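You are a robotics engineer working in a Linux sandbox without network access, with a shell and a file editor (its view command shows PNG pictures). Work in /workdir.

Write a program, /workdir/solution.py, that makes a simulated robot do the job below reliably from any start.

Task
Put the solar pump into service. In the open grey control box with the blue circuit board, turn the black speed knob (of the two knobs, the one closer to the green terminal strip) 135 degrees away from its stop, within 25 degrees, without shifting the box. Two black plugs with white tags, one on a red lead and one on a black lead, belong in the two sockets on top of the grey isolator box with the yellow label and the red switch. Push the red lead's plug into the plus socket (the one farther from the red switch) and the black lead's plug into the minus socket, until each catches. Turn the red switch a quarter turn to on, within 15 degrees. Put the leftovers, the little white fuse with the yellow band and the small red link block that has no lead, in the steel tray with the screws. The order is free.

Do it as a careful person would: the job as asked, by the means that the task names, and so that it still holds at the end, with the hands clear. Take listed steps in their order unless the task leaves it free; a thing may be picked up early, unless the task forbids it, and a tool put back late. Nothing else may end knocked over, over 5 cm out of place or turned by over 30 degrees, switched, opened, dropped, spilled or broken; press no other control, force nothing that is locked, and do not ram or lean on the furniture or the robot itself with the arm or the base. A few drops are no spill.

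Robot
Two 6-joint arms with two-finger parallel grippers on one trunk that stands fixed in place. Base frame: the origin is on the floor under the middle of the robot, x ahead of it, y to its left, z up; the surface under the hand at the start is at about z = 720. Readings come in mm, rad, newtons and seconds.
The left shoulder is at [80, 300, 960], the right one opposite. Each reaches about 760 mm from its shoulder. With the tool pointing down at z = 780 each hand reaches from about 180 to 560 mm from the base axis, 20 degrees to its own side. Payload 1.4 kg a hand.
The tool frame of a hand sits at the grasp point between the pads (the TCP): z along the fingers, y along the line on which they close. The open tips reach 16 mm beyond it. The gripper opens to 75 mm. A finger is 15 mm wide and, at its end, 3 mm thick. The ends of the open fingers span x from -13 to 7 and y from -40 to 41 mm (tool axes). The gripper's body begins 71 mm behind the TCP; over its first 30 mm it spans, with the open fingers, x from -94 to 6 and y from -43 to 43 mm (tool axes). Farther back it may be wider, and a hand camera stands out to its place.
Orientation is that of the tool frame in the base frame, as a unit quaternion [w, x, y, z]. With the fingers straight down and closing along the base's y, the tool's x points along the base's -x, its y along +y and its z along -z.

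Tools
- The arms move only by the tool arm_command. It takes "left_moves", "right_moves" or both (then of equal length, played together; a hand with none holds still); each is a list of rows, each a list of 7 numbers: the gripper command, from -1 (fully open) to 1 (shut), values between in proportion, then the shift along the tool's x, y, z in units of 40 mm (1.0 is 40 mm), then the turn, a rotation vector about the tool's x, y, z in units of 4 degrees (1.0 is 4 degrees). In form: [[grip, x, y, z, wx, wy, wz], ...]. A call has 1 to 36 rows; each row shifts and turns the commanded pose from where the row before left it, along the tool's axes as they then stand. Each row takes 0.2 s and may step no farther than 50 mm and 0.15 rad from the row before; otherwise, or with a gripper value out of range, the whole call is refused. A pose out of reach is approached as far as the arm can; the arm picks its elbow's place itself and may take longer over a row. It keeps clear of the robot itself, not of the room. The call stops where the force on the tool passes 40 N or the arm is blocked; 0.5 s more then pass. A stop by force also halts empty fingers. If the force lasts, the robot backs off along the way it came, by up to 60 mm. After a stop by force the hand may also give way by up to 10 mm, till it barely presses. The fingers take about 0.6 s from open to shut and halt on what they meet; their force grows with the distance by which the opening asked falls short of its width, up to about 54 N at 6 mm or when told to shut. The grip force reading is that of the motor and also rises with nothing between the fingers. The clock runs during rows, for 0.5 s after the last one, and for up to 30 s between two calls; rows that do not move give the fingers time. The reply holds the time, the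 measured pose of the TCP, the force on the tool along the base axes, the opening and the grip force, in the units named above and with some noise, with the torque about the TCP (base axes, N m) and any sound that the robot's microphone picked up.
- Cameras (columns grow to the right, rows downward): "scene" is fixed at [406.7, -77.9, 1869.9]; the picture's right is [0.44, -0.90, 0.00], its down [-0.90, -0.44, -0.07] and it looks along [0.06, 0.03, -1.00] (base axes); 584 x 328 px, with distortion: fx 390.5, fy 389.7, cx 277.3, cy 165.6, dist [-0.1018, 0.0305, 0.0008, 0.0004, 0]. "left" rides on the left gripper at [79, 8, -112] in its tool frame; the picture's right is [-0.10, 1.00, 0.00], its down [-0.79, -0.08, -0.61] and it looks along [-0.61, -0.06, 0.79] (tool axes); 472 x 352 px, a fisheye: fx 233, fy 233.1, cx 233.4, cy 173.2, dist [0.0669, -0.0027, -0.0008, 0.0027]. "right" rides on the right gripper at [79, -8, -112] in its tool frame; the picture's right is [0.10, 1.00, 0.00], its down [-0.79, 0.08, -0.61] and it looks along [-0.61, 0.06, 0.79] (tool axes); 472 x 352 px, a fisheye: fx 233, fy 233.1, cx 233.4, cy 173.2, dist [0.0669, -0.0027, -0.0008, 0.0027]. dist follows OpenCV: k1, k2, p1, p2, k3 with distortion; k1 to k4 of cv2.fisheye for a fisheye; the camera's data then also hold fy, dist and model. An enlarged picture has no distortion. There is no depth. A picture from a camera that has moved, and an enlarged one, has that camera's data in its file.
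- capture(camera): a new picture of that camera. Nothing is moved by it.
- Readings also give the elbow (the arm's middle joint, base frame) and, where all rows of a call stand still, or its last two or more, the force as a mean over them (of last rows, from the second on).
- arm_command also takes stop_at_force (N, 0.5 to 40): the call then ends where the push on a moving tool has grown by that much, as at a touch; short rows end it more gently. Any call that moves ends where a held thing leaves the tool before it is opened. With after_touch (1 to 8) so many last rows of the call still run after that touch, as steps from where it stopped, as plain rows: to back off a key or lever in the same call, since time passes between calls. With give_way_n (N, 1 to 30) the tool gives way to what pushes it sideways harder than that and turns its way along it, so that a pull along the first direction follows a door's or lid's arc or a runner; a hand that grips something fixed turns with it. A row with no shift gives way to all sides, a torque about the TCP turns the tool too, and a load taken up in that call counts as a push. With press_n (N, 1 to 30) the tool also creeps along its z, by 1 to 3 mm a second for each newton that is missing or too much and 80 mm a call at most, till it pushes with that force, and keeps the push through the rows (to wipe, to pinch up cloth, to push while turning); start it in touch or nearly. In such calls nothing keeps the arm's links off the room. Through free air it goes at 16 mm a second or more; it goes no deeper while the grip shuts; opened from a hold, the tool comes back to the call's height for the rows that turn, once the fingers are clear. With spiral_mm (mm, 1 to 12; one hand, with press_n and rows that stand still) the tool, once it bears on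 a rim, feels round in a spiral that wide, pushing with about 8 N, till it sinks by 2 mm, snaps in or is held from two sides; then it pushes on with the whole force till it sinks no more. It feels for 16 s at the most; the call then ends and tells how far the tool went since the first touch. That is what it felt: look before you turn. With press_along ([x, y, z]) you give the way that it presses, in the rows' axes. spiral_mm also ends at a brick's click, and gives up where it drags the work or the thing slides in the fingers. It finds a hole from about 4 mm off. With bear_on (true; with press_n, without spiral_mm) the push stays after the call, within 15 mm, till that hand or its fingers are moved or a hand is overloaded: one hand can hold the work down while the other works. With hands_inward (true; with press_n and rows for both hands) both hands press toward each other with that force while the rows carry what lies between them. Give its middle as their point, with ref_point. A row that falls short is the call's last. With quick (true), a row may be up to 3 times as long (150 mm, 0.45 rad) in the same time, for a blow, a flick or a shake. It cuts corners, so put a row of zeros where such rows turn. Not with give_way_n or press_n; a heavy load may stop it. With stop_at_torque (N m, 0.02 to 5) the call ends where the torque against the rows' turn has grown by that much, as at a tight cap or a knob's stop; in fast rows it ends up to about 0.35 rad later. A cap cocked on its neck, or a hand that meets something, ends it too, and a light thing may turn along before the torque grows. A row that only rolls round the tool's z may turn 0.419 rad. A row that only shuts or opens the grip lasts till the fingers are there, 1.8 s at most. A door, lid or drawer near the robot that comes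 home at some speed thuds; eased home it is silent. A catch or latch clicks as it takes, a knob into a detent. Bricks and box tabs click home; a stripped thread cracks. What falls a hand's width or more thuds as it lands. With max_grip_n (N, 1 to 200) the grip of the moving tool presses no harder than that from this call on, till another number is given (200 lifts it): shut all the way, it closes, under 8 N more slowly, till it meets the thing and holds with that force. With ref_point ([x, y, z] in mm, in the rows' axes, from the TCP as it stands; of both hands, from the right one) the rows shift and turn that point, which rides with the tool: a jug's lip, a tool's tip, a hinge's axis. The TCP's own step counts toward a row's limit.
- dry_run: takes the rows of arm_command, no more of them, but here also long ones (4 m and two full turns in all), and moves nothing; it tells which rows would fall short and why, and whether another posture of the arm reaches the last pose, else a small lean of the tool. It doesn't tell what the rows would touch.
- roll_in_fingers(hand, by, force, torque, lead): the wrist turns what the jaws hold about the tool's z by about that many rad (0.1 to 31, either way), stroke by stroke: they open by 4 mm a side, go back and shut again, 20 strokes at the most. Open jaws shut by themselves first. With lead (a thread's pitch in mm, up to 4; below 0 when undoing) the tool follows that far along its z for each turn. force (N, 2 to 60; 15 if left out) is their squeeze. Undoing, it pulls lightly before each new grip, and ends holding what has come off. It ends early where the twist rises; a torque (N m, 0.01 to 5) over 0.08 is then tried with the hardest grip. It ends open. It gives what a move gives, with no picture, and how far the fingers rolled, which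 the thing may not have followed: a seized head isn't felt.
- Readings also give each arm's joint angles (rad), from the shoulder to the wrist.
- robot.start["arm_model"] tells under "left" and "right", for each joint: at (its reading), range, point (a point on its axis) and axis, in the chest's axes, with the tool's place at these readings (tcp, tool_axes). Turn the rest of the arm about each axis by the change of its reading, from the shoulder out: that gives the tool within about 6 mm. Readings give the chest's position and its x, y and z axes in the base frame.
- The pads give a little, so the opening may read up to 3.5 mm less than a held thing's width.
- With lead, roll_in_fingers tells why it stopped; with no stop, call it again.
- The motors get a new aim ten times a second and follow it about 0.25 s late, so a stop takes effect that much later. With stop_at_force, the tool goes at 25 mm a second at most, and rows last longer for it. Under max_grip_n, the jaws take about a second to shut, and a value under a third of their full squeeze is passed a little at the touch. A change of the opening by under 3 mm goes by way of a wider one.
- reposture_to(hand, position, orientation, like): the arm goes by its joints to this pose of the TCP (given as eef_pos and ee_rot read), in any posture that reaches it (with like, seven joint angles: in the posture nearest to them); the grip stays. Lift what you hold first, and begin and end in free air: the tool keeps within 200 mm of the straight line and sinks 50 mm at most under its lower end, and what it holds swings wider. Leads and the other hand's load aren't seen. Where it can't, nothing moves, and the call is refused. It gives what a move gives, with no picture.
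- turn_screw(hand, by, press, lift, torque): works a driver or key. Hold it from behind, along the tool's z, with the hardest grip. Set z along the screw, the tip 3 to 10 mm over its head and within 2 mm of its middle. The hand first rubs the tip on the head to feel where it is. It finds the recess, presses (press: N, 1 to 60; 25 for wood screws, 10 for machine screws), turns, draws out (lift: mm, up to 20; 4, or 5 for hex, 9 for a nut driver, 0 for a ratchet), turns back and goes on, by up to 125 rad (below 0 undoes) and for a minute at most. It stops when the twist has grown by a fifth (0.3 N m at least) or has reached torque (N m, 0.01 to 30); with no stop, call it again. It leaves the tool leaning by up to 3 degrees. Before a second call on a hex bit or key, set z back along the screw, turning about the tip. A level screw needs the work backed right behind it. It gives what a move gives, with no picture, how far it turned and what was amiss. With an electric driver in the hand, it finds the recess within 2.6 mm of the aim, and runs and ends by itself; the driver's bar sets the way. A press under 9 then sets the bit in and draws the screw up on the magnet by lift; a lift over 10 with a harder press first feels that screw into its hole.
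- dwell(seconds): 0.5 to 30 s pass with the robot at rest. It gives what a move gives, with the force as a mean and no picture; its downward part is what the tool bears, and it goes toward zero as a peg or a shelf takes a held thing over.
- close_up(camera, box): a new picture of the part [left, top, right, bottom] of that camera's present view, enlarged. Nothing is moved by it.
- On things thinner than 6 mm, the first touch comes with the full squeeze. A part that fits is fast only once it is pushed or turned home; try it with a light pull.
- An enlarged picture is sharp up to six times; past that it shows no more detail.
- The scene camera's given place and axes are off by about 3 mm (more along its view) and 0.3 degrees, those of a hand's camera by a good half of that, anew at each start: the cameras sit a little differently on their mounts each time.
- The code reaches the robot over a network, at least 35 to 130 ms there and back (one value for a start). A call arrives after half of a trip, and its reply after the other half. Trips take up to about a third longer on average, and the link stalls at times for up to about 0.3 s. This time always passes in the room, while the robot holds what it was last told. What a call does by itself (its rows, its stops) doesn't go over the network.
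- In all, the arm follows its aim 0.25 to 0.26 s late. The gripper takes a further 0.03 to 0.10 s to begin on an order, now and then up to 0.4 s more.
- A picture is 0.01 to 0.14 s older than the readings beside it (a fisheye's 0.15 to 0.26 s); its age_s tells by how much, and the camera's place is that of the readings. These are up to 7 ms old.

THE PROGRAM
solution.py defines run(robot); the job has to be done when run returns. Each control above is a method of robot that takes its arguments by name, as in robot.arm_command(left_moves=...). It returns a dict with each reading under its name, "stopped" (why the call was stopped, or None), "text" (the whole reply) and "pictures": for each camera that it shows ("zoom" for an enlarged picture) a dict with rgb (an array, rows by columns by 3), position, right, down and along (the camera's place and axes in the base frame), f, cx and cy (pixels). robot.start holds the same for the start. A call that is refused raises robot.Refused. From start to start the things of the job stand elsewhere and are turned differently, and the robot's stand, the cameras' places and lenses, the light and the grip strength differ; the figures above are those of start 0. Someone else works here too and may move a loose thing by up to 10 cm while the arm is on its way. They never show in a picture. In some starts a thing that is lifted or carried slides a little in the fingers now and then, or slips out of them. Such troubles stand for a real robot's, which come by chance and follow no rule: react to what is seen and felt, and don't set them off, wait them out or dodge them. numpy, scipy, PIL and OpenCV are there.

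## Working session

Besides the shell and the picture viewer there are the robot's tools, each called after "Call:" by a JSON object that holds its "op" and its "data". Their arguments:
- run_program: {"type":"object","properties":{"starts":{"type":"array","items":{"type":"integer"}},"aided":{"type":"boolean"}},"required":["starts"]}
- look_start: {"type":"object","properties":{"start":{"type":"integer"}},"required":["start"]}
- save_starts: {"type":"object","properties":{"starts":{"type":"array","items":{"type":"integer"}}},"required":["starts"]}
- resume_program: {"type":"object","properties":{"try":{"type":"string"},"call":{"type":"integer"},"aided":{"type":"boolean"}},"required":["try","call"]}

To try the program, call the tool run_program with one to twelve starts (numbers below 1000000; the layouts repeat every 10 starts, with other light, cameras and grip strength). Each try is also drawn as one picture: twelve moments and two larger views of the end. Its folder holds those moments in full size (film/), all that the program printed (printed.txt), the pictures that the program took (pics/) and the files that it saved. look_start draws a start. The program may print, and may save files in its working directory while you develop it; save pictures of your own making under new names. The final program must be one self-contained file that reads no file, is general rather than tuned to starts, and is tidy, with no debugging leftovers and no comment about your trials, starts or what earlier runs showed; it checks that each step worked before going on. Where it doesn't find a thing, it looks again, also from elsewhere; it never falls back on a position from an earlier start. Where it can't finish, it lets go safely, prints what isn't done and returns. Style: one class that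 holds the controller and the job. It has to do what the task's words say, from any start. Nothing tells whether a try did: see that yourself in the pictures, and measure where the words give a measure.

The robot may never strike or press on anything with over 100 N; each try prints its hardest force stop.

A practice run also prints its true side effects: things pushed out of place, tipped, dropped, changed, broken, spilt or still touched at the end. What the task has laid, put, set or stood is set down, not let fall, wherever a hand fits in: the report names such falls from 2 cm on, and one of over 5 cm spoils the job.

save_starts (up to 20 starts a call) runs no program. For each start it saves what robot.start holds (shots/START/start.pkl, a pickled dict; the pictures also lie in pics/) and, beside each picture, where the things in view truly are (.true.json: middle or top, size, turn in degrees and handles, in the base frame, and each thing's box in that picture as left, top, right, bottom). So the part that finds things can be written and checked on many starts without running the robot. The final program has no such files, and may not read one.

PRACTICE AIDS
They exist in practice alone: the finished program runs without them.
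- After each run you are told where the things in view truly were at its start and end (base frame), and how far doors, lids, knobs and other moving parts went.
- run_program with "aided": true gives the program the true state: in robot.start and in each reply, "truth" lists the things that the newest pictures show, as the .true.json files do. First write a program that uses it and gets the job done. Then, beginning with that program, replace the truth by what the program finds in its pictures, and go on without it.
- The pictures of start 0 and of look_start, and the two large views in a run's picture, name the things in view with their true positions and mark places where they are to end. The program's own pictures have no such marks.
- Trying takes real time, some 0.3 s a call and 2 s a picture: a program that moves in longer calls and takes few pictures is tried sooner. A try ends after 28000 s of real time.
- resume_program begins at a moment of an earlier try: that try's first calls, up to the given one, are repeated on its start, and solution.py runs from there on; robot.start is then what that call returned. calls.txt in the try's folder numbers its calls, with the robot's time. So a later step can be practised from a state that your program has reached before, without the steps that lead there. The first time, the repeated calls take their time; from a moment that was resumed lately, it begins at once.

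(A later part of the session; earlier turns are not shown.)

```bash
cd /workdir; cat src/20_cam.py src/30_see.py
```

```text
    # ---------------------------------------------------------------- cameras

    @staticmethod
    def lens_pose(picture):
        axes = np.transpose([picture["right"], picture["down"], picture["along"]])
        return pose(picture["position"], Rotation.from_matrix(axes).as_matrix())

    def make_view(self, camera, picture):
        view = Record(camera=camera, picture=picture, read=self.lens_pose(picture), play=np.zeros(6))
        if camera in HANDS:
            view.joints, view.opening = self.joints(camera), self.opening(camera)
        return view

    def mount_error(self, hand):
        errors = self.arms[hand].errors
        return pose(errors[21:24], rotation(errors[18:21]))

    def eye(self, view):
        """The true pose of the camera that took a view."""
        if view.camera not in HANDS:
            return self.levelling @ pose(view.read[:3, 3] + self.room[3:], rotation(self.room[:3]) @ view.read[:3, :3])
        return (self.true_chain(view.camera, view.joints, view.play)[0]
                @ np.linalg.inv(self.chain(view.camera, view.joints)[0]) @ view.read @ self.mount_error(view.camera))

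    def eye_in_tool(self, hand):
        return self.arms[hand].mount @ self.mount_error(hand)

    @staticmethod
    def pixels(picture, local):
        """Where points, given in the camera's axes, show in its picture."""
        x, y, z = local[..., 0], local[..., 1], local[..., 2]
        if picture.get("model") == "fisheye":
            radius = np.hypot(x, y) + 1e-9
            angle = np.arctan2(radius, z)
            scale = angle * np.polyval(np.r_[picture["dist"][::-1], 1], angle ** 2) / radius
            x, y = x * scale, y * scale
        else:
            x, y = x / np.maximum(z, 1e-3), y / np.maximum(z, 1e-3)
            if "dist" in picture:
                k1, k2, p1, p2, k3 = picture["dist"]
                square = np.minimum(x * x + y * y, 4.0)
                scale = np.polyval([k3, k2, k1, 1], square)
                x, y = (x * scale + 2 * p1 * x * y + p2 * (square + 2 * x * x),
                        y * scale + 2 * p2 * x * y + p1 * (square + 2 * y * y))
        return np.stack([picture["f"] * x + picture["cx"], picture.get("fy", picture["f"]) * y + picture["cy"]], -1)

    def hold_still(self, camera):
        """Waits until a hand's camera is at rest, since a picture is older than its readings."""
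        for _ in range(6 if camera in HANDS else 0):
            before = self.read_pose(camera)
            self.call("dwell", seconds=0.5)
            if gap(before, self.read_pose(camera))[0] < 0.5:
                break

    def capture(self, camera):
        self.hold_still(camera)
        return self.make_view(camera, self.call("capture", camera=camera)["pictures"][camera])

    def zoom(self, camera, point, radius):
        """An enlarged view of what lies within radius of a point, or None if the camera cannot see it."""
        self.hold_still(camera)
        lens = self.lenses[camera]
        eye = self.tool(camera) @ self.eye_in_tool(camera) if camera in HANDS else self.eye(self.make_view(camera, lens))
        local = carry(np.linalg.inv(eye), point)
        middle, half = self.pixels(lens, local), max(12.0, radius * lens["f"] / np.linalg.norm(local))
        size = lens["rgb"].shape[1::-1]
        low, high = np.clip(middle - half, 0, size).astype(int), np.clip(middle + half, 0, size).astype(int)
        if local[2] <= 0 or (high - low).min() < 0.7 * half:
            return None
        reply = self.call("close_up", camera=camera, box=[*low.tolist(), *high.tolist()])
        return self.make_view(camera, reply["pictures"]["zoom"])

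    def sample(self, view, points, eye=None):
        """The colours that a view shows at an array of points, and where it shows them past the fingers."""
        local = carry(np.linalg.inv(self.eye(view) if eye is None else eye), points)
        spots = self.pixels(view.picture, local).astype(np.float32)
        rgb = view.picture["rgb"]
        valid = (spots > 1).all(-1) & (spots < np.array(rgb.shape[1::-1]) - 2).all(-1) & (local[..., 2] > 0)
        if eye is None:
            x, _, z = view.read[:3, 3]
            share = np.clip((z - STAND_TOP) / np.maximum(z - points[..., 2], 1), 0, 1)
            valid &= (x + share * (points[..., 0] - x) > STAND_FRONT) | (share == 0)
        if view.camera in HANDS and eye is None:
            mount = self.eye_in_tool(view.camera)
            rays = local @ mount[:3, :3].T
            hits = mount[:3, 3] + rays * ((7 - mount[0, 3]) / np.minimum(rays[..., 0], -1e-6))[..., None]
            depth, across = FINGER_TIP + 6 - hits[..., 2], np.abs(hits[..., 1])
            between = (across < view.opening / 2 - 7.5) & (depth < 60)
            valid &= (depth < 0) | (across > view.opening / 2 + 8.5 + 0.6 * depth) | between
            valid &= local[..., 2] > 0.5 * np.linalg.norm(local, axis=-1)
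        return cv2.remap(rgb, spots, None, cv2.INTER_LINEAR, borderMode=cv2.BORDER_REPLICATE), valid

    def top_view(self, view, height, scale, middle=None, radius=None):
        """A view redrawn on the level plane at height: columns along x, rows along y, scale mm a pixel."""
        if middle is None:
            x0, x1, y0, y1 = BENCH_AREA
            coarse = np.stack([*np.meshgrid(np.arange(x0, x1, 10.0), np.arange(y0, y1, 10.0))], -1)
            coarse = np.dstack([coarse, np.full(coarse.shape[:2], height)])
            seen = self.sample(view, coarse)[1] & self.near(view, coarse)
            if seen.sum() < 20:
                return None
            (x0, y0), (x1, y1) = coarse[seen].min(0)[:2] - 10, coarse[seen].max(0)[:2] + 10
        else:
            (x0, y0), (x1, y1) = middle[:2] - radius, middle[:2] + radius
        x, y = np.meshgrid(np.arange(x0, x1, scale), np.arange(y0, y1, scale))
        points = np.dstack([x, y, np.full(x.shape, height)])
        rgb, valid = self.sample(view, points)
        return Record(rgb=rgb, valid=valid & self.near(view, points), origin=points[0, 0], scale=scale,
                      eye=self.eye(view)[:3, 3], log=np.log(rgb.astype(np.float32) + 12))

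    def near(self, view, points):
        return (np.linalg.norm(points - view.read[:3, 3], axis=-1) < 480) | (view.camera not in HANDS)

    @staticmethod
    def spot(top, column, row):
        return top.origin + top.scale * np.stack([column, row, 0 * np.asarray(row)], -1)

    # ---------------------------------------------------------------- self-calibration

    def remember(self, view):
        """Keeps a view and pairs its landmarks with those of the views kept before."""
        top = view and self.top_view(view, BENCH + 15, 1.0)
        if not top:
            return
        grey = top.log.mean(2)
        grey = np.clip(128 + 110 * (grey - local_mean(grey, top.valid, 15)) * top.valid, 0, 255).astype(np.uint8)
        sift = cv2.SIFT_create(contrastThreshold=0.015, edgeThreshold=6, enable_precise_upscale=True)
        found = sift.detect(grey, cv2.erode(top.valid.astype(np.uint8), np.ones((11, 11), np.uint8)))
        found = sorted({key.pt: key for key in found if 2.2 < key.size < 16}.values(), key=lambda key: -key.response)
        found = [cv2.KeyPoint(*key.pt, key.size, 0, key.response, key.octave) for key in found[:900]]
        rays, places, looks = np.zeros((0, 3)), np.zeros((0, 3)), np.zeros((0, 128))
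        if found:
            found, looks = sift.compute(grey, found)
            places = self.spot(top, *np.array([key.pt for key in found]).T)
            rays = unit(places - top.eye) @ self.eye(view)[:3, :3]
            looks = np.sqrt(looks / (looks.sum(1, keepdims=True) + 1e-6))
        view.marks = Record(places=places, rays=rays, looks=looks)
        for index, other in enumerate(self.views):
            if np.linalg.norm(other.read[:3, 3] - view.read[:3, 3]) > 25:
                theirs, ours = self.pair_up(other.marks, view.marks)
                ends = np.tile([index, len(self.views)], (len(ours), 1))
                self.pairs = np.vstack([self.pairs, np.hstack([ends, other.marks.rays[theirs], rays[ours]])])
        self.views.append(view)

    @staticmethod
    def pair_up(first, second):
        if min(len(first.rays), len(second.rays)) < 5:
            return [], []
        likeness = first.looks @ second.looks.T
        likeness[np.linalg.norm(first.places[:, None] - second.places, axis=2) > 100] = 0
        rows, best = np.arange(len(likeness)), likeness.argmax(1)
        score, mutual = likeness[rows, best], likeness.argmax(0)[best] == rows
        likeness[rows, best] = 0
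        good = np.flatnonzero(mutual & (score > 0.9) & (1 - score < 0.55 * (1 - likeness.max(1))))
        if len(good) < 4:
            return [], []
        good = good[np.argsort(first.places[good, 1])]
        cells = np.unique(np.round(first.places[good, :2] / 14), axis=0, return_index=True)[1]
        good = good[np.sort(cells)][::len(cells) // 40 + 1]
        return good, best[good]

    @staticmethod
    def misfits(first, second):
        """By how many pixels the rays of each pair, given as origins and directions, pass each other."""
        (origin_a, ray_a), (origin_b, ray_b) = first, second
        normal = np.cross(ray_a, ray_b)
        sine = np.linalg.norm(normal, axis=1) + 1e-9
        base = origin_b - origin_a
        reaches = [np.clip(np.sum(np.cross(base, ray) * normal, 1) / sine ** 2, 150, 300) for ray in (ray_a, ray_b)]
        return np.sum(base * normal, 1) / sine / (np.hypot(*reaches) / 233)

    def view_slopes(self, index, eye, count):
        """How a view's turn and shift change with each of the unknowns."""
        view, slopes = self.views[index], np.zeros((6, count))
        if view.camera not in HANDS:
            slopes[:, :6] = np.eye(6)
            return slopes
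        _, points, axes = self.true_chain(view.camera, view.joints, view.play)
        joints = np.vstack([axes.T, np.cross(axes, eye[:3, 3] - points).T])
        base = np.eye(6)
        base[3:, :3] = np.cross(np.eye(3), eye[:3, 3] - points[0]).T
        first = len(ROOM_SPREAD) + len(ARM_SPREAD) * HANDS.index(view.camera)
        slopes[:, first:first + len(ARM_SPREAD)] = np.hstack(
            [joints, joints * self.weight_torques(view.camera, view.joints), base, np.kron(np.eye(2), eye[:3, :3])])
        first = count - 6 * (len(self.views) - index)
        slopes[:, first:first + 6] = joints
        return slopes

    def adjust(self):
        """Fits the errors of arms and cameras so that paired rays meet, heeding ever fewer of the stray pairs."""
        unknowns = [self.room, *(self.arms[hand].errors for hand in HANDS), *(view.play for view in self.views)]
        spread = np.r_[ROOM_SPREAD, ARM_SPREAD, ARM_SPREAD, np.tile(PLAY_SPREAD, len(self.views))]
        ends, count = self.pairs[:, :2].astype(int).T, len(self.pairs)
        rows, columns = np.repeat(np.arange(count), 12), (6 * ends.T[:, :, None] + np.arange(6)).ravel()
        for width in (20, 12, 8, 5, 3, 2.2, 1.5, 1.2, 1.0, 0.8, 0.6, 0.5, 0.4, 0.4):
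            eyes = np.array([self.eye(view) for view in self.views])
            rays = [(eyes[end, :3, 3], np.einsum("nij,nj->ni", eyes[end, :3, :3], self.pairs[:, 2 + 3 * k:5 + 3 * k]))
                    for k, end in enumerate(ends)]
            misfit, changes = self.misfits(*rays), []
            for k, (origin, ray) in enumerate(rays):
                nudged = [(origin, ray + 1e-6 * np.cross(axis, ray)) for axis in np.eye(3)]
                nudged += [(origin + 1e-6 * axis, ray) for axis in np.eye(3)]
                changes += [(self.misfits(*((one, rays[1]), (rays[0], one))[k]) - misfit) / 1e-6 for one in nudged]
            slopes = sparse.csr_matrix((np.transpose(changes).ravel(), (rows, columns)), (count, 6 * len(eyes)))
            slopes = slopes @ np.vstack([self.view_slopes(i, eye, len(spread)) for i, eye in enumerate(eyes)])
            weighted = slopes.T * width ** 2 / (width ** 2 + misfit ** 2) ** 2
            steps = np.linalg.solve(np.diag(spread ** -2) + weighted @ slopes,
                                    np.concatenate(unknowns) / spread ** 2 + weighted @ misfit)
            for part, step in zip(unknowns, np.split(steps, np.cumsum([len(part) for part in unknowns]))):
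                part -= step

    def agreement(self, points):
        """How well the hands' views agree on the grain at a grid of points."""
        grains, counts = [], 0
        for view in self.views:
            if view.camera in HANDS and np.linalg.norm(view.read[:3, 3] - points.mean((0, 1))) < 430:
                rgb, valid = self.sample(view, points)
                grey = np.log(rgb + np.float32(12)).mean(2)
                grain = blur(grey, 0.8) - blur(grey, 4)
                grains.append(valid * grain / np.sqrt(blur(grain ** 2, 4) + 1e-5))
                counts += valid
        products = np.sum(grains, 0) ** 2 - np.sum(np.square(grains), 0)
        return np.mean(products / np.maximum(counts * (counts - 1), 1))

    def level_bench(self):
        """Finds the plane on which the views agree best and moves the model so that this is the level bench."""
        middle, heights = np.array([380.0, 0.0, BENCH]), np.arange(-24, 25, 2.0)
        cells = np.array([(x, y, 0) for x in range(-160, 161, 80) for y in range(-270, 271, 90)])
        patch = np.dstack([*np.mgrid[-40:40, -45:45], np.zeros((80, 90))])
        planes = np.mgrid[-0.02:0.02:41j, -0.02:0.02:41j, -16:16:65j].reshape(3, -1)
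        support = sum(CubicSpline(heights, [self.agreement(middle + cell + patch + height * UP) for height in heights])(
            np.clip((cell + UP) @ planes, -24, 24)) for cell in cells)
        slope_x, slope_y, rise = planes[:, np.argmax(support)]
        self.levelling = pose(middle, rotation([-slope_y, slope_x, 0])) @ pose(-middle - rise * UP) @ self.levelling

    def scene_views(self):
        """Enlarged views of the whole bench from the scene camera."""
        views = (self.zoom("scene", np.array([x, y, BENCH]), 125)
                 for x in (260, 470, 680) for y in (-350, -115, 115, 350))
        return [view for view in views if view]

    def sweep(self, hand):
        """Views of the arm's half of the bench, from postures that differ in every joint."""
        views = []
        self.open_to(hand, FULL_OPENING)
        for x, y, height, swing, tilt, roll in (
                (270, 330, 190, 0, 0, 0), (400, 320, 200, 25, 15, -50), (520, 300, 230, 0, 20, 0),
                (560, 230, 230, -15, 42, 20), (500, 200, 200, 30, 30, 55), (480, 80, 220, -25, 30, -40),
                (420, 60, 170, 10, 10, 70), (330, 20, 190, 0, -10, -10), (260, 130, 170, -30, 10, -80),
                (380, 200, 160, 0, 35, 0)):
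            spot = np.array([x, y * SIDE[hand], BENCH + height])
            axes = pointing(self.outward(hand, spot) + swing * SIDE[hand], tilt, roll * SIDE[hand])
            self.travel(hand, pose(spot, axes))
            views.append(self.capture(hand))
        self.park(hand)
        return views

    def calibrate(self):
        self.park(*HANDS)
        for view in self.scene_views() + self.sweep("left") + self.sweep("right"):
            self.remember(view)
        self.adjust()
        self.level_bench()

    # ---------------------------------------------------------------- seeing things

    def likeness(self, thing, view, places, span, plane=np.eye(4)):
        """How well a view shows a thing at each of some places, from the tints span mm to either side of its edges."""
        points = thing.edges[:, :3] + span * np.array([-1, 1])[:, None, None] * thing.edges[:, 3:]
        x, y, z = points.reshape(-1, 3).T
        cos, sin = np.cos(np.radians(places[:, 3:])), np.sin(np.radians(places[:, 3:]))
        points = places[:, None, :3] + np.dstack([cos * x - sin * y, sin * x + cos * y, 0 * cos + z])
        rgb, valid = self.sample(view, carry(plane, points))
        inner, outer = np.split(np.log(rgb + np.float32(12)), 2, axis=1)
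        valid = np.logical_and(*np.split(valid, 2, axis=1))
        steps = (inner - outer).swapaxes(0, 1) @ thing.tints
        steps *= valid.T[..., None] / np.sqrt(0.6 + np.sum(steps ** 2, -1, keepdims=True))
        sums = np.tensordot(steps, thing.members, (0, 0))
        groups = (sums[:, 0] + np.linalg.norm(sums[:, 1:], axis=1) + 0.03) / (valid @ thing.members + 0.1)
        needed, hints = np.split(groups, [thing.needed], axis=1)
        return (needed.mean(1) - 0.7 * needed.std(1) + 0.3 * hints.sum(1)) / (1 + 0.3 * hints.shape[1])

    def fit(self, thing, view, place, spread, pivot=(0, 0, 0), count=600, plane=np.eye(4)):
        """The sighting of a thing near a given place that a view bears out best: where it seems to be by its size,
        and its place on the same ray at the given height."""
        best, spread, lever = np.array([place], float), np.array(spread, float), complex(*pivot[:2])
        ray = carry(plane @ level(place), pivot) - self.eye(view)[:3, 3]
        slant = np.r_[ray[:2] / min(ray[2], -1), 1, 0]
        finest, sector = max(thing.span, 1.3 * np.linalg.norm(ray) / view.picture["f"]), spread[3] / 6 + 0.1
        for step in range(9):
            parents = best[np.arange(count if step == 0 else 200) % len(best)]
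            places = parents + spread * self.random.uniform(-1, 1, parents.shape)
            places[:len(best)] = best
            swing = lever * (np.exp(1j * np.radians(parents[:, 3])) - np.exp(1j * np.radians(places[:, 3])))
            places[:, :2] += np.c_[swing.real, swing.imag] + (places - parents)[:, 2:3] * slant[:2]
            scores = self.likeness(thing, view, places, max(finest, min(0.6 * spread[0], 3.0)), plane)
            ranked = places[np.argsort(-scores)]
            leaders = np.sort(np.unique(ranked[:, 3] // sector, return_index=True)[1])
            best, spread = ranked[leaders[:max(1, 12 - 3 * step)]], np.minimum(0.6 * spread, [6, 6, 6, 9])
        return Record(seeming=best[0], place=best[0] + (place[2] - best[0, 2]) * slant,
                      score=thing.trust * scores.max(), view=view, look=thing)

    def seeds(self, seed, view, middle, radius, count=5):
        """The places in a view where a tinted blob or ring stands out most from its surroundings."""
        height = BENCH + seed.at[2] if middle is None else middle[2]
        top = self.top_view(view, height, 0.5 if seed.hollow else min(seed.size / 4, 3.0), middle, radius)
        if not top:
            return []
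        layer, size = top.log @ seed.tint.astype(np.float32), seed.size / top.scale
        strength = local_mean(layer, top.valid, size) - local_mean(layer, top.valid, 2.2 * size)
        if seed.hollow:
            off = np.hypot(*np.mgrid[-2 * size:2 * size + 1, -2 * size:2 * size + 1]) - size
            lines = np.tanh(3 * (layer - blur(layer, 3)))
            strength = cv2.filter2D(lines, -1, np.float32((1 - (off / 1.5) ** 2) * np.exp(-(off / 1.5) ** 2 / 2)))
        strength = strength * top.valid
        rows, columns = np.nonzero((strength == cv2.dilate(strength, np.ones((2 * int(size) + 3,) * 2))) & (strength > 0))
        best = np.argsort(-strength[rows, columns])[:count]
        return self.spot(top, columns[best], rows[best])

    def sightings(self, thing, views, middle=None, radius=None):
        """The places at which views may show a thing, with their scores."""
        found = []
        for look in (thing, *thing.other_looks):
            seed = look.seed
            for view in filter(None, views):
                for point in self.seeds(seed, view, middle, radius):
                    count = int(200 * max(4, seed.reach, look.depth) * (1 if middle is None else 3))
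                    found.append(self.fit(look, view, [*(point - seed.at), 0],
                                          [seed.reach, seed.reach, look.depth, 180], seed.at, count))
        return found

    def side_fit(self, thing, view, frame, spread):
        """Fits an outline in the plane through a frame's x axis that faces the camera. Returns score and pose."""
        along = frame[:3, 0]
        across = unit(np.cross(self.eye(view)[:3, 3] - frame[:3, 3], along))
        plane = pose(frame[:3, 3], np.c_[along, across, np.cross(along, across)])
        sighting = self.fit(thing, view, np.zeros(4), spread, count=6000, plane=plane)
        return sighting.score, plane @ level(sighting.place)

    def tints_at(self, sighting, points, tint):
        rgb = self.sample(sighting.view, carry(level(sighting.seeming), points))[0]
        return np.log(rgb + 12.0) @ tint

    def lead_colour(self, sighting):
        """The colour of the lead at what was taken for a plug, or None if its body is not dark."""
        def patch(first, last, half_width, tint):
            x, y = np.meshgrid(np.arange(first, last), np.arange(-half_width, half_width + 0.1, 0.5))
            return self.tints_at(sighting, np.dstack([x, y, 0 * x + 8]), tint)

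        if np.median(patch(-83, -69, 1, BRIGHT)) - np.percentile(patch(-55, -12, 7, BRIGHT), 30) < 1.5:
            return None
        return "red" if np.median(patch(-98, -88, 3, RED).max(0)) > 0.9 else "black"

    def pointer_angle(self, sighting):
        """Where the white line on the speed knob points, in the frame of the knobs."""
        face = self.fit(KNOB_FACE, sighting.view, sighting.seeming, [1.2, 1.2, 0, 0])
        directions = np.array([heading(angle) for angle in range(0, 360, 2)])
        points = KNOBS.seed.at + np.multiply.outer([2.2, 2.8, 3.4], directions)
        profile = self.tints_at(face, points, BRIGHT).mean(0)
        return bearing(np.maximum(profile - (profile.max() + np.median(profile)) / 2, 0) @ directions)
```

```bash
cd /workdir; cat src/35_find.py src/40_handle.py
```

```text
    # ---------------------------------------------------------------- finding things

    def viewpoint(self, hand, point, distance, swing=0.0, least_tilt=0):
        """A pose that has a point in clear view of the hand's camera, as steep as the arm reaches, or None."""
        past_stand = about("y", np.clip((STAND_FRONT + 130 - point[0]) / 4, 0, 30))
        for tilt in range(least_tilt, 75, 5):
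            axes = past_stand @ pointing(self.outward(hand, point) + swing, tilt)
            goal = pose(point - axes @ [79 - 0.21 * distance, 0, distance - 117], axes)
            if self.reaches(hand, goal, margin=0.1):
                return goal
        return None

    def look(self, point, radius, hand=None, swing=0, tilt=0):
        """An enlarged view from the given hand, or else from the one that is best placed, or None."""
        hands = [hand] if hand else [hand for hand in HANDS if self.arms[hand].load] or (
            HANDS if point[1] > 40 else HANDS[::-1])
        for hand in hands:
            goal = self.viewpoint(hand, point, 215 + 0.7 * radius, swing, tilt)
            if goal is not None:
                self.park(other(hand))
                if not self.arms[hand].load:
                    self.open_to(hand, FULL_OPENING)
                self.travel(hand, goal)
                return self.zoom(hand, point, radius)
        return None

    def in_a_box(self, sighting):
        """Whether what was seen belongs to the control box or the isolator."""
        point = carry(level(sighting.place), sighting.look.middle)
        ray = self.eye(sighting.view)[:3, 3] - point
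        for box in (KNOBS, ISOLATOR):
            if box.name in self.places:
                spot = carry(np.linalg.inv(level(self.places[box.name])), point + 40 * ray / ray[2])[:2]
                if (box.footprint[0] < spot).all() and (spot < box.footprint[1]).all():
                    return True
        return False

    def shortlist(self, thing, sightings, least):
        """The best sightings of a thing that lie apart from each other."""
        kept = []
        for sighting in sorted(sightings, key=lambda sighting: -sighting.score):
            if (sighting.score < least or any(np.linalg.norm(sighting.place[:2] - old.place[:2]) < 20 for old in kept)
                    or thing.loose and self.in_a_box(sighting)):
                continue
            if not thing.lead or self.lead_colour(sighting) == thing.lead:
                kept.append(sighting)
        return kept[:4]

    def recognise(self, thing, view, place, reach, strictness=1.0):
        """The sighting of a thing within reach of a place in a close view, or None."""
        if view is None:
            return None
        seen = self.sightings(thing, [view], carry(level(place), thing.seed.at), reach + thing.seed.reach)
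        seen += [self.fit(look, view, place, [10, 10, look.depth, 10], thing.middle, 4000)
                 for look in (thing, *thing.other_looks)]
        return next(iter(self.shortlist(thing, seen, strictness * thing.good)), None)

    def searches(self, thing):
        """Views in which to look for a thing, from ever wider searches."""
        last = self.places.get(thing.name)
        yield self.views if last is None else [self.look(carry(level(last), thing.middle), 170)]
        self.park(*HANDS)
        yield self.scene_views()
        points = [np.array([x, y, BENCH]) for x in (260, 430, 600) for y in (-340, -170, 0, 170, 340)]
        for point in sorted(points, key=lambda point: 0 if last is None else np.linalg.norm(point - last[:3])):
            yield [self.look(point, 140)]

    def guesses(self, thing):
        if thing.name in self.places:
            yield self.places[thing.name]
        for views in self.searches(thing):
            for sighting in self.shortlist(thing, self.sightings(thing, views), 0.85 * thing.good):
                yield sighting.place

    def find(self, thing):
        """A sighting of a thing that a close view from a hand confirms. The first guesses get several views."""
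        tried = []
        for place in self.guesses(thing):
            if any(np.linalg.norm(place - old) < 15 for old in tried[1:]):
                continue
            tried.append(place)
            for swing, tilt in ((0, 0), (-25, 20), (25, 20))[:3 if len(tried) < 4 else 1]:
                view = self.look(carry(level(place), thing.middle), thing.radius + 25, swing=swing, tilt=tilt)
                sighting = self.recognise(thing, view, place, 30)
                if sighting:
                    self.places[thing.name] = sighting.place
                    return sighting
        raise LookupError(f"the {thing.name} was not found")

    # ---------------------------------------------------------------- picking and placing

    @staticmethod
    def grip(thing, flip, lean, side=0.0):
        """The tool's pose in a thing's frame, with the fingers across it and their tips just over the bench."""
        axes = about("x", side) @ pointing(flip, lean)
        half = thing.width / 2 + 9
        lowest = min((axes @ [x, y, 0])[2] for x in (-7.5, 7.5) for y in (-half, half))
        depth = (thing.hold[2] + lowest) / -axes[2, 2]
        return pose(thing.hold - axes @ [-1, 0, FINGER_TIP - depth], axes)

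    @staticmethod
    def turned(thing, place, degrees):
        """The pose of a thing that is turned about the point at which it is held."""
        return level(place) @ pose(thing.hold, about("z", degrees)) @ pose(np.negative(thing.hold))

    @staticmethod
    def backed_off(tool):
        return shifted(tool, 25 * UP - 75 * tool[:3, 2])

    def pick_ups(self, thing, place, hands=HANDS, leans=None):
        """The ways to pick a thing up, the plainest first. The closing fingers take up a little skew."""
        leans = leans or [(flip, lean) for flip in (0, 180) for lean in range(-30, 50, 10)]
        ways = [Record(hand=hand, hold=self.grip(thing, flip, lean, side), skew=skew,
                       cost=abs(lean) / 10 + abs(side) / 3 + abs(skew) / 5)
                for hand in hands for flip, lean in leans for side in (0, -8, 8) for skew in (0, -12, 12)]
        for way in sorted(ways, key=lambda way: way.cost):
            tool = self.turned(thing, place, way.skew) @ way.hold
            if self.reaches(way.hand, tool, shifted(tool, 30 * UP), self.backed_off(tool), margin=0.06):
                yield way

    def first_reached(self, hand, hold, goals):
        """The first of some goals at which a hand can set down what it holds, or None."""
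        for goal in goals:
            tool = level(goal.place) @ hold
            if self.reaches(hand, tool, shifted(tool, 40 * UP), margin=0.06):
                return goal
        return None

    def plan(self, thing, place, goals):
        """The cheapest way to pick a thing up that lets it be set down at one of the goals, or None."""
        best, cost = None, np.inf
        for way in self.pick_ups(thing, place):
            if way.cost + goals[0].cost >= cost:
                break
            goal = self.first_reached(way.hand, way.hold, [goal for goal in goals if way.cost + goal.cost < cost])
            if goal:
                best, cost = way, way.cost + goal.cost
        return best

    def holds(self, hand, thing):
        return -4.0 < self.opening(hand) - thing.width < 3.5

    def check_load(self, hand):
        arm = self.arms[hand]
        if not self.holds(hand, arm.load):
            thing, arm.load = arm.load, None
            raise RuntimeError(f"the {thing.name} slipped from the fingers")

    def hover(self, thing, place, way):
        """Takes the open hand over a thing and returns its sighting from there, or None."""
        self.park(other(way.hand))
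        self.open_to(way.hand, FULL_OPENING)
        self.travel(way.hand, self.backed_off(self.turned(thing, place, way.skew) @ way.hold))
        view = self.zoom(way.hand, carry(level(place), thing.middle), thing.radius + 25)
        return self.recognise(thing, view, place, 20, 0.85)

    def pick(self, thing, place, way):
        hand, arm = way.hand, self.arms[way.hand]
        glimpse = self.hover(thing, place, way)
        seen = (glimpse or self.find(thing)).place
        turn = wrap(seen[3] - place[3], thing.symmetry)
        if abs(turn) > 8 or np.linalg.norm(seen[:3] - place[:3]) > 30:
            raise RuntimeError(f"the {thing.name} has moved")
        if not glimpse:
            self.hover(thing, place, way)
        tool = self.turned(thing, np.r_[seen[:3], place[3] + turn], way.skew) @ way.hold
        for clearance in (17, 9):
            self.open_to(hand, thing.width + clearance)
            self.approach(hand, tool, 28 * UP)
            if self.tool(hand)[2, 3] - tool[2, 3] < 5.5:
                break
        self.close(hand, thing.squeeze)
        if not self.holds(hand, thing):
            self.open_to(hand, thing.width + 12)
            self.line(hand, shifted(tool, 50 * UP))
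            raise RuntimeError(f"the fingers missed the {thing.name}")
        arm.load, arm.hold = thing, way.hold
        self.line(hand, shifted(tool, 50 * UP), step=10)
        self.check_load(hand)

    def put_down(self, hand, place):
        arm = self.arms[hand]
        thing, tool = arm.load, level(place) @ arm.hold
        self.travel(hand, shifted(tool, 45 * UP), 70)
        self.places[thing.name] = np.r_[place[:2], BENCH, place[3]]
        self.check_load(hand)
        self.approach(hand, tool, 28 * UP)
        self.open_to(hand, thing.width + 6)
        self.line(hand, shifted(tool, 50 * UP), step=8)

    def clutter(self, view, points):
        """How much a view's brightness changes between neighbours in a grid of points."""
        rgb, valid = self.sample(view, points)
        grey = blur(np.log(rgb + np.float32(12)).mean(2), 0.8)
        return np.where(valid, np.minimum(np.hypot(*np.gradient(grey)), 0.15), 0.05)

    def free_spots(self, thing):
        """Places on the open bench between the arms, in every direction, the emptiest first."""
        middle = np.array([340.0, 0.0, BENCH])
        view, goals = self.zoom("scene", middle, 170), []
        known = [carry(level(self.places[item.name]), item.middle) for item in (FUSE, LINK, TRAY, RED_PLUG, BLACK_PLUG)
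                 if item.name in self.places and item.name != thing.name]
        patch = np.dstack([*np.mgrid[-50:51:2, -50:51:2], np.zeros((51, 51))])
        for spot in [middle + (x, y, 0) for x in (-30, 10, 50) for y in range(-120, 121, 40)]:
            crowding = sum(max(0.0, 130 - np.linalg.norm((spot - place)[:2])) for place in known) / 10
            cost = crowding + 100 * self.clutter(view, spot + patch).mean() + abs(spot[1]) / 100
            goals.append(Record(spot=spot, cost=cost))
        return [Record(place=np.r_[goal.spot - thing.hold[0] * heading(turn), turn], cost=goal.cost)
                for goal in sorted(goals, key=lambda goal: goal.cost)[:4] for turn in range(0, 360, 20)]

    def restage(self, thing, place, suits):
        """Moves a thing to a free spot that suits the next step."""
        goals = [goal for goal in self.free_spots(thing) if suits(goal.place)]
        for goal in goals:
            goal.cost += abs(wrap(goal.place[3] - place[3])) / 40
        goals.sort(key=lambda goal: goal.cost)
        way = goals and self.plan(thing, place, goals)
        if not way:
            raise RuntimeError(f"the {thing.name} is out of reach")
        self.pick(thing, place, way)
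        self.put_down(way.hand, self.first_reached(way.hand, way.hold, goals).place)

    def let_go(self):
        """Sets down whatever is still held and takes the fingers out of the way."""
        for hand, arm in self.arms.items():
            if arm.load and self.holds(hand, arm.load):
                goal = self.first_reached(hand, arm.hold, self.free_spots(arm.load))
                if goal:
                    self.travel(hand, shifted(level(goal.place) @ arm.hold, 100 * UP))
                    self.put_down(hand, goal.place)
            if not arm.parked:
                self.open_to(hand, max(self.opening(hand), 26.0))
                self.line(hand, shifted(self.tool(hand), 30 * UP - 30 * self.tool(hand)[:3, 2]))
```

```bash
cd /workdir; cat src/50_job.py; cat devjob.py; cat lg.sh
```

```text
    # ---------------------------------------------------------------- the leftovers

    def slots(self, thing, tray):
        """Places for a thing along the tray's long sides, the freest first."""
        goals, frame = [], level(tray.place)
        first, last = thing.ends
        taken = [carry(np.linalg.inv(frame) @ level(self.places[item.name]), np.outer(item.ends, [1, 0, 0]))
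                 for item in (FUSE, LINK) if item is not thing and item.name in self.places]
        strip = np.dstack([*np.mgrid[-40:40:115j, 17:27:15j], np.full((115, 15), 8)])
        crowding = {side: self.clutter(tray.view, carry(frame, strip * [1, side, 1])).mean() for side in (-1, 1)}
        for side in (-1, 1):
            narrow = crowding[side] > crowding[-side]
            for facing in (-1, 1):
                for x in (-43 - first, -(first + last) / 2, 43 - last):
                    ends = np.sort(facing * (x + np.array(thing.ends)))
                    if any(0 < side * item[:, 1].mean() < 45 and ends[0] < item[:, 0].max() + 2
                           and ends[1] > item[:, 0].min() - 2 for item in taken):
                        continue
                    spot = carry(frame, [facing * x, side * (32.5 + 3 * narrow - thing.width / 2), 7 + 7 * narrow])
                    goals.append(Record(place=np.r_[spot, tray.place[3] + 90 - 90 * facing],
                                        cost=6 * narrow + 2 * (abs(ends.mean()) < 5)))
        return sorted(goals, key=lambda goal: goal.cost)

    def in_tray(self, place, tray):
        x, y, _ = carry(np.linalg.inv(level(tray.place)), place[:3])
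        return abs(x) < 45 and abs(y) < 39

    def clear_away(self, thing):
        for _ in range(4):
            tray, place = self.find(TRAY), self.find(thing).place
            if self.in_tray(place, tray):
                return
            slots = self.slots(thing, tray)
            way = self.plan(thing, place, slots)
            if not way:
                self.restage(thing, place, lambda spot: self.plan(thing, spot, slots))
                continue
            self.pick(thing, place, way)
            slot = self.first_reached(way.hand, way.hold, self.slots(thing, self.find(TRAY)))
            if not slot:
                raise RuntimeError("the tray has moved out of reach")
            self.put_down(way.hand, slot.place)
        raise RuntimeError(f"the {thing.name} did not stay in the tray")

    # ---------------------------------------------------------------- the knob

    def twist_knob(self, place, degrees):
        """Turns the speed knob clockwise in short strokes, since the box's wall leaves the fingers little room."""
        def grasp(roll, lean):
            along = unit(np.array([np.tan(np.radians(lean)), -np.tan(np.radians(10)), -1.0]))
            across = unit(np.cross(along, heading(roll - 90)))
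            axes = np.c_[np.cross(across, along), across, along]
            return level(place) @ pose(KNOBS.seed.at - 5 * UP - axes @ [2, 0, 11], axes)

        hand = "left"
        lean = next((lean for lean in (20, 25, 30, 35) if self.reaches(
            hand, grasp(24, lean), grasp(-8, lean), margin=0.05)), None)
        if lean is None:
            raise RuntimeError("the knob is out of reach")
        self.open_to(hand, 23)
        self.travel(hand, grasp(8, lean) @ pose([0, 0, -95]))
        glimpse = self.recognise(KNOBS, self.zoom(hand, carry(level(place), KNOBS.middle), 55), place, 10, 0.85)
        place = glimpse.place if glimpse else place
        strokes = int(abs(degrees) / 36) + 1
        first, last = (grasp(8 + side * 0.44 * degrees / strokes, lean) for side in (1, -1))
        self.approach(hand, first, -50 * first[:3, 2])
        for stroke in range(strokes):
            if stroke:
                self.line(hand, first, step=25)
            if not 8 < self.close(hand, 15) < 20:
                raise RuntimeError("the fingers missed the knob")
            self.line(hand, last, step=20)
            self.open_to(hand, 23)
        self.line(hand, shifted(last, -60 * last[:3, 2]), step=10)

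    def set_knob(self):
        for _ in range(5):
            sighting = self.find(KNOBS)
            pointer = self.pointer_angle(sighting)
            if self.knob_stop is None:
                self.knob_stop = pointer
            missing = wrap(KNOB_TURN - (self.knob_stop - pointer))
            if abs(missing) < 10:
                return
            self.twist_knob(sighting.place, missing)
        raise RuntimeError("the knob did not follow")

    # ---------------------------------------------------------------- the switch

    def switch_angle(self, sighting):
        """How far the switch is turned toward on; its mark faces the box's front when it is off."""
        mark = self.fit(SWITCH_MARK, sighting.view, sighting.seeming, [3, 3, 0, 180], count=8000)
        if mark.score < SWITCH_MARK.good:
            raise RuntimeError("the switch's mark was not seen")
        return wrap(mark.place[3] - sighting.place[3] - 180)

    def turn_switch(self, place, start):
        """Turns the switch partly by swinging the hand, which keeps the gripper's body off the plugs."""
        hand = "right"

        def grasp(angle, tilt):
            swing = min(0.7 * angle, 45.0)
            axes = pointing(swing, tilt, -bearing(heading(angle - swing) * [np.cos(np.radians(tilt)), 1, 0]))
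            return level(place) @ pose(81 * UP - 8 * axes[:, 2], axes)

        tilt = next((tilt for tilt in range(50, 65, 3) if self.reaches(hand, grasp(0, tilt), grasp(90, tilt))), None)
        if tilt is None:
            raise RuntimeError("the switch is out of reach")
        first = grasp(start, tilt)
        self.open_to(hand, 32)
        self.travel(hand, shifted(first, 35 * UP - 20 * first[:3, 2]), 130)
        self.approach(hand, first, 20 * UP - 20 * first[:3, 2])
        if not 6 < self.close(hand, 40) < 22:
            raise RuntimeError("the fingers missed the switch")
        for angle in np.arange(start + 10, 110, 10):
            self.line(hand, grasp(angle, tilt))
            if angle > 60 and "click" in self.reading["text"]:
                break
        self.open_to(hand, 36)
        self.line(hand, shifted(self.tool(hand), 20 * UP - 60 * self.tool(hand)[:3, 2]), step=10)

    def switch_on(self):
        for _ in range(4):
            sighting = self.find(ISOLATOR)
            angle = self.switch_angle(sighting)
            if abs(angle - SWITCH_TURN) < 9:
                return
            self.turn_switch(sighting.place, np.clip(angle, 0, 70))
        raise RuntimeError("the switch did not follow")

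    # ---------------------------------------------------------------- the plugs

    def find_sockets(self):
        """For each lead its socket's frame: at the middle of the mouth, with x pointing away from the right arm."""
        isolator, matings = self.find(ISOLATOR), {}
        for lead, offset in SOCKET_PLACES.items():
            guess = carry(level(isolator.place), offset)
            sighting = self.recognise(SOCKET, self.look(guess, 32, "right"), np.r_[guess, 0], 20)
            mouth = sighting.place[:3] if sighting else guess
            socket = pose(mouth, about("z", self.outward("right", mouth)))
            matings[lead] = Record(socket=socket, hold=None, caught=False)
        return matings

    def way_to_plug(self, plug, place):
        """A way for the right hand to take a plug so that it can stand it in a socket, or None."""
        return next(self.pick_ups(plug, place, ["right"], [(180, -22)]), None)

    def fetch_plug(self, plug):
        def suits(spot):
            ways = (self.way_to_plug(plug, spot + [0, 0, 0, turn]) for turn in (0, -15, 15))
            return all(way and way.cost < 3 for way in ways)

        for _ in range(3):
            place = self.find(plug).place
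            way = self.way_to_plug(plug, place)
            if way:
                return self.pick(plug, place, way)
            self.restage(plug, place, suits)
        raise RuntimeError(f"the {plug.name} could not be laid within reach")

    @staticmethod
    def standing(mating, tip, lean=0.0, nod=0.0):
        """The right tool's pose that holds the plug upright with its tip at a point of the socket's frame."""
        return mating.socket @ pose(tip, about("x", lean) @ about("y", nod) @ UPRIGHT) @ mating.hold

    def tip_at(self, mating):
        """Where the held plug's tip is in the socket's frame."""
        return (np.linalg.inv(mating.socket) @ self.tool("right") @ np.linalg.inv(mating.hold))[:3, 3]

    def pushing(self, mating, tip, force, lean=0.0, nod=0.0):
        return self.aim_with("right", self.standing(mating, tip, lean, nod), carry(mating.socket, tip),
                             mating.socket[:3, :3] @ force)

    def watch_socket(self, socket, azimuth=-52):
        """Takes the left hand's camera to where it sees a socket from the side."""
        point = socket[:3, 3] + 25 * UP
        for turn in range(0, 30, 7):
            goal = self.viewpoint("left", point, 320, azimuth + turn - self.outward("left", point), 55)
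            if goal is not None:
                self.open_to("left", FULL_OPENING)
                return self.travel("left", goal, 200)
        raise RuntimeError("the socket cannot be watched")

    def plug_stands(self, socket):
        """Whether a plug stands in a socket."""
        for azimuth in (-52, -40, -60):
            self.watch_socket(socket, azimuth)
            view = self.zoom("left", socket[:3, 3] + 40 * UP, 62)
            if self.recognise(SOCKET, view, np.r_[socket[:3, 3], 0], 20):
                return False
            if self.side_fit(STANDING_PLUG, view, socket @ pose(-8 * UP, UPRIGHT), [8, 8, 0, 15])[0] > STANDING_PLUG.good:
                return True
            self.park("right")
        raise RuntimeError("the socket was not seen")

    def sight_plug(self, mating):
        """The socket's mouth and the plug's pose from the views of both hands, or None."""
        plug, mouth = self.tool("right") @ np.linalg.inv(mating.hold), mating.socket[:3, 3]
        mouths, tips, normals = [], [], []
        for hand, spread in (("left", [14, 18, 0, 25]), ("right", [12, 4, 0, 0])):
            view = self.zoom(hand, (mouth + plug[:3, 3]) / 2 + 10 * UP, 55)
            ring_seen = self.recognise(SOCKET, view, np.r_[mouth, 0], 20)
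            if not ring_seen:
                return None
            score, outline = self.side_fit(HELD_PLUG, view, plug, spread)
            if score < HELD_PLUG.good:
                return None
            eye = self.eye(view)[:3, 3]
            mouths.append((eye, ring_seen.place[:3]))
            tips.append((eye, outline[:3, 3]))
            normals.append(np.cross(outline[:3, 3] - eye, outline[:3, 0]))
        along = unit(np.cross(*normals))
        swing = np.cross(plug[:3, 0], along * np.sign(along @ plug[:3, 0]))
        return meeting_point(mouths), pose(meeting_point(tips), rotation(swing) @ plug[:3, :3])

    def gauge_plug(self, mating):
        """Measures how the plug sits in the fingers and where the socket is, until the two agree with the aim."""
        planned = np.linalg.inv(PLUG_AXIS) @ self.arms["right"].hold
        for height in (52, 52, 60, 45, 56):
            self.line("right", self.standing(mating, (0, 0, height)))
            self.check_load("right")
            seen = self.sight_plug(mating)
            if seen:
                before, mating.socket = mating.hold, pose(seen[0], mating.socket[:3, :3])
                mating.hold = np.linalg.inv(seen[1]) @ self.tool("right")
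                shift, turn = gap(np.linalg.inv(mating.hold), np.linalg.inv(planned))
                if shift > 25 or turn > 22:
                    break
                if gap(np.linalg.inv(mating.hold), np.linalg.inv(before))[0] < 3:
                    return
        raise RuntimeError("the plug sits badly in the fingers")

    def enter(self, mating):
        """Feels the plug into a socket: tilted, its tip is drawn over the mouth until it dips in, then stood up."""
        hand, phases = "right", np.arange(16) * np.pi / 4
        self.line(hand, self.standing(mating, (-3, 0, 16), nod=12), step=8)
        self.settle(hand, self.standing(mating, (-2, 0, 5), nod=12))
        self.send(hand, [self.pushing(mating, (-3, 0, z), (0, 0, -push), nod=12)
                         for z, push in ((2, 0), (0, 0.5), (0, 1.5), (0, 2))])
        self.send(hand, [self.pushing(mating, (min(0, phase - 3), 0, -1),
                                      (min(2.5, 0.4 * phase), 0.8 * np.sin(phase), -3), nod=12) for phase in phases])
        tip = np.r_[self.tip_at(mating)[:2], -1.5]
        self.send(hand, [self.pushing(mating, tip, (2.5 * share, 0.8 * np.sin(phase), -4), nod=12 * share)
                         for phase, share in zip(phases, np.linspace(1, 0, 16))])
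        self.wiggle(mating, -6, -6, -3)
        return self.tip_at(mating)[2] < -2.0

    def wiggle(self, mating, first, last, after, along=UP):
        """Rocks the plug about its tip while the upward force goes from first to last, and ends with after."""
        tip, phases = self.tip_at(mating) + UP, np.arange(24) * np.pi / 4
        aims = [self.pushing(mating, tip, force * along, 2 * np.sin(phase), 2 * np.cos(phase))
                for phase, force in zip(phases, np.linspace(first, last, 24))]
        self.send("right", aims + [self.pushing(mating, tip, after * along)])

    def seat(self, mating):
        """Pushes the plug in until it snaps. A hard push slants away from the arm, which spares the wrist, and
        against the way the plug tips in the fingers. If nothing is heard, a light pull tells whether it has caught."""
        snaps, entry = self.snaps, self.tip_at(mating)[:2]
        for force in (16, 20, 23, 26, 28, 30):
            slant = np.clip(0.04 * (self.tip_at(mating)[:2] - entry) - [0.03 * (force - 14), 0], -0.33, 0.33)
            self.wiggle(mating, -4, -force, -3, np.r_[slant, 1])
            if self.snaps > snaps:
                mating.caught = True
                return True
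        tip = self.tip_at(mating)
        self.send("right", [self.pushing(mating, tip, force * UP) for force in range(-2, 8)])
        mating.caught = tip[2] < -6.5 and self.tip_at(mating)[2] - tip[2] < 4
        return mating.caught

    def release_plug(self, mating):
        self.send("right", [self.pushing(mating, self.tip_at(mating) * [0.3, 0.3, 1], -UP)], rest=2)
        self.open_to("right", 30)
        self.line("right", shifted(self.tool("right"), -70 * self.tool("right")[:3, 2]), step=10)

    def insert(self, plug, mating):
        hand = "right"
        self.fetch_plug(plug)
        mating.hold, mating.caught = np.linalg.inv(PLUG_AXIS) @ self.arms[hand].hold, False
        self.travel(hand, self.standing(mating, (-90, 0, 52)), 110)
        self.places[plug.name] = np.r_[mating.socket[:2, 3] - [90, 0], BENCH, 0]
        self.check_load(hand)
        self.watch_socket(mating.socket)
        for _ in range(4):
            self.gauge_plug(mating)
            if self.enter(mating) and self.seat(mating):
                del self.places[plug.name]
                return self.release_plug(mating)
            self.wiggle(mating, 0, 3, 0)
            self.line(hand, self.standing(mating, np.r_[self.tip_at(mating)[:2], 25]), step=8)
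        raise RuntimeError(f"the {plug.name} did not catch")

    def press_home(self, plug, mating):
        """Takes hold of a plug that stands loose in its socket and seats it."""
        hand, tool = "right", self.standing(mating, -5 * UP)
        self.open_to(hand, 34)
        self.travel(hand, shifted(tool, -70 * tool[:3, 2]), 110)
        self.approach(hand, tool, -40 * tool[:3, 2])
        self.close(hand, plug.squeeze)
        if self.holds(hand, plug):
            self.seat(mating)
        self.release_plug(mating)

    def plug_in(self, plug):
        self.matings = self.matings or self.find_sockets()
        mating = self.matings[plug.lead]
        for _ in range(4):
            if mating.hold is None or not self.plug_stands(mating.socket):
                self.insert(plug, mating)
            elif mating.caught:
                return
            else:
                self.press_home(plug, mating)
        raise RuntimeError(f"the {plug.name} did not stay in its socket")

    # ---------------------------------------------------------------- the whole job

    def attempt(self, step, *arguments, tries=6):
        """Runs a step until it has worked. Returns what stood in its way last, or None."""
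        while tries > 0:
            try:
                step(*arguments)
                return None
            except (RuntimeError, LookupError, self.robot.Refused) as error:
                trouble, tries = str(error), tries - (3 if isinstance(error, LookupError) else 1)
                if step != self.let_go:
                    self.attempt(self.let_go, tries=2)
        return trouble

    def run(self):
        self.attempt(self.calibrate)
        for task, *step in (("turn the speed knob", self.set_knob),
                            ("put the fuse in the tray", self.clear_away, FUSE),
                            ("put the link block in the tray", self.clear_away, LINK),
                            ("push the red lead's plug in", self.plug_in, RED_PLUG),
                            ("push the black lead's plug in", self.plug_in, BLACK_PLUG),
                            ("turn the switch on", self.switch_on),
                            ("check the red lead's plug", self.plug_in, RED_PLUG),
                            ("check the black lead's plug", self.plug_in, BLACK_PLUG)):
            trouble = self.attempt(*step)
            print(f"Not done: {task} ({trouble})." if trouble else f"Done: {task}.")
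        self.attempt(self.park, *HANDS)


def run(robot):
    PumpJob(robot).run()
from harness import *
NAMES={'fuse':'yellow-banded suspect fuse','link block':'tank sensor link',"red lead's plug":'plus array plug',"black lead's plug":'minus array plug','tray':'screw tray','knobs':'speed knob','isolator':'isolator switch'}
class Job(Dev):
    def tr(s,n):
        t=s.truth.get(NAMES.get(n,n))
        return t and ' '.join(f"{k[0]}={t[k]}" for k in ('centre','yaw','tilt','now') if k in t).replace('.0','')
    def recognise(s,thing,view,place,*a):
        r=PumpJob.recognise(s,thing,view,place,*a)
        s.P('see',thing.name,view and view.camera[0],(f'{r.score:.2f} {r.place[[0,1,3]]}' if r else f'NONE near {place[:2]}'),'|',s.tr(thing.name))
        s.__dict__.setdefault('seen',[]).append((thing.name,view,place,r,s.ncalls)); return r
    def pick(s,thing,place,way):
        s.P('pick',thing.name,way.hand,np.round(way.hold[:3,2],2).tolist(),way.skew); PumpJob.pick(s,thing,place,way); s.P('picked w',s.opening(way.hand))
    def put_down(s,hand,place):
        s.P('put',hand,place); PumpJob.put_down(s,hand,place)
    def approach(s,hand,goal,*a):
        n=s.ncalls; PumpJob.approach(s,hand,goal,*a); s.P('lowered',s.ncalls-n,'err',s.tool(hand)[:3,3]-goal[:3,3],round(gap(s.tool(hand),goal)[1],1))
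    def pointer_angle(s,x):
        a=PumpJob.pointer_angle(s,x); s.P('pointer',round(a),s.tr('pump control box')); return a
    def switch_angle(s,x):
        a=PumpJob.switch_angle(s,x); s.P('switch',round(a)); return a
    def wiggle(s,socket,*a):
        PumpJob.wiggle(s,socket,*a); s.P('wiggle',a[:3],np.round(a[3:],2).tolist(),s.tip_at(socket),'w',s.opening('right'))
    def sight_plug(s,m):
        p=s.tool('right')@np.linalg.inv(m.hold); r=PumpJob.sight_plug(s,m)
        s.P('sight',r and f"mouth {r[0]} tip {r[1][:3,3]} d {r[1][:3,3]-p[:3,3]} ax {57.3*r[1][:2,0]}"); return r
    def side_fit(s,*a):
        r=PumpJob.side_fit(s,*a); s.P('side',a[0].name,a[1].camera[0],round(r[0],2)); s.__dict__.setdefault('sides',[]).append((a[0].name,a[1],a[2],r,s.ncalls)); return r
    def plug_stands(s,m):
        r=PumpJob.plug_stands(s,m); s.P('stands',r,[(t['centre'],t['tilt']) for n,t in s.truth.items() if 'array plug' in n]); return r
    def seat(s,m):
        r=PumpJob.seat(s,m); s.P('seat',r,s.tip_at(m)); return r
    def close(s,hand,f):
        w=PumpJob.close(s,hand,f); s.P('closed',w); return w
    def attempt(s,step,*a,tries=6):
        def f(*a):
            try: step(*a)
            except Exception as e: s.P('TROUBLE',step.__name__,repr(e)); raise
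        if step==s.let_go: return PumpJob.attempt(s,step,*a,tries=tries)
        t0=time.time(); r=PumpJob.attempt(s,f,*a,tries=getattr(s,'tries',tries))
        s.P('==',step.__name__,getattr(a[0],'name','') if a else '',r or 'ok',f"{time.time()-t0:.0f}s t={s.reading['t']:.0f}")
        if getattr(s,'saving',True) and step.__name__!='park': s.save(f'c{s.ncalls}')
        return r
    def do(s,names):
        S={'cal':(s.calibrate,),'fuse':(s.clear_away,FUSE),'link':(s.clear_away,LINK),'knob':(s.set_knob,),'switch':(s.switch_on,),'red':(s.plug_in,RED_PLUG),'black':(s.plug_in,BLACK_PLUG),'park':(s.park,*HANDS)}
        try:
            for n in names.split(): s.attempt(*S[n])
        except Exception: s.P(traceback.format_exc()); s.save('crash')
OFFS={'fuse':(0,0,0),'link block':(0,0,90),"red lead's plug":(-47,0,90),"black lead's plug":(-47,0,90),'tray':(0,0,90),'knobs':(0,0,None),'isolator':(0,0,None)}
def true_place(name,truth,bench=720.):
    t=truth.get(NAMES[name])
    if not t: return None
    x,y,d=OFFS[name]; yaw={'knobs':-11.,'isolator':0.}.get(name) if d is None else t['yaw']+d
    return np.r_[(np.array(t['centre'])-about('z',yaw)@[x,y,0])[:2],bench,yaw]
#!/bin/bash
# brief log of the last N runs
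for r in $(ls -d /workdir/runs/* | tail -${1:-1}); do echo "## $(basename $r)"; grep -E "TROUBLE|==|NONE|>>|Traceback|Error|seat|pointer|switch [0-9-]" $r/log.txt | grep -v "see socket l NONE" | sed -E "s/ lead's plug//; s/>> arm_command //; s/RuntimeError//" | cut -c1-${2:-110} | tr '\n' ';'; echo; done
```

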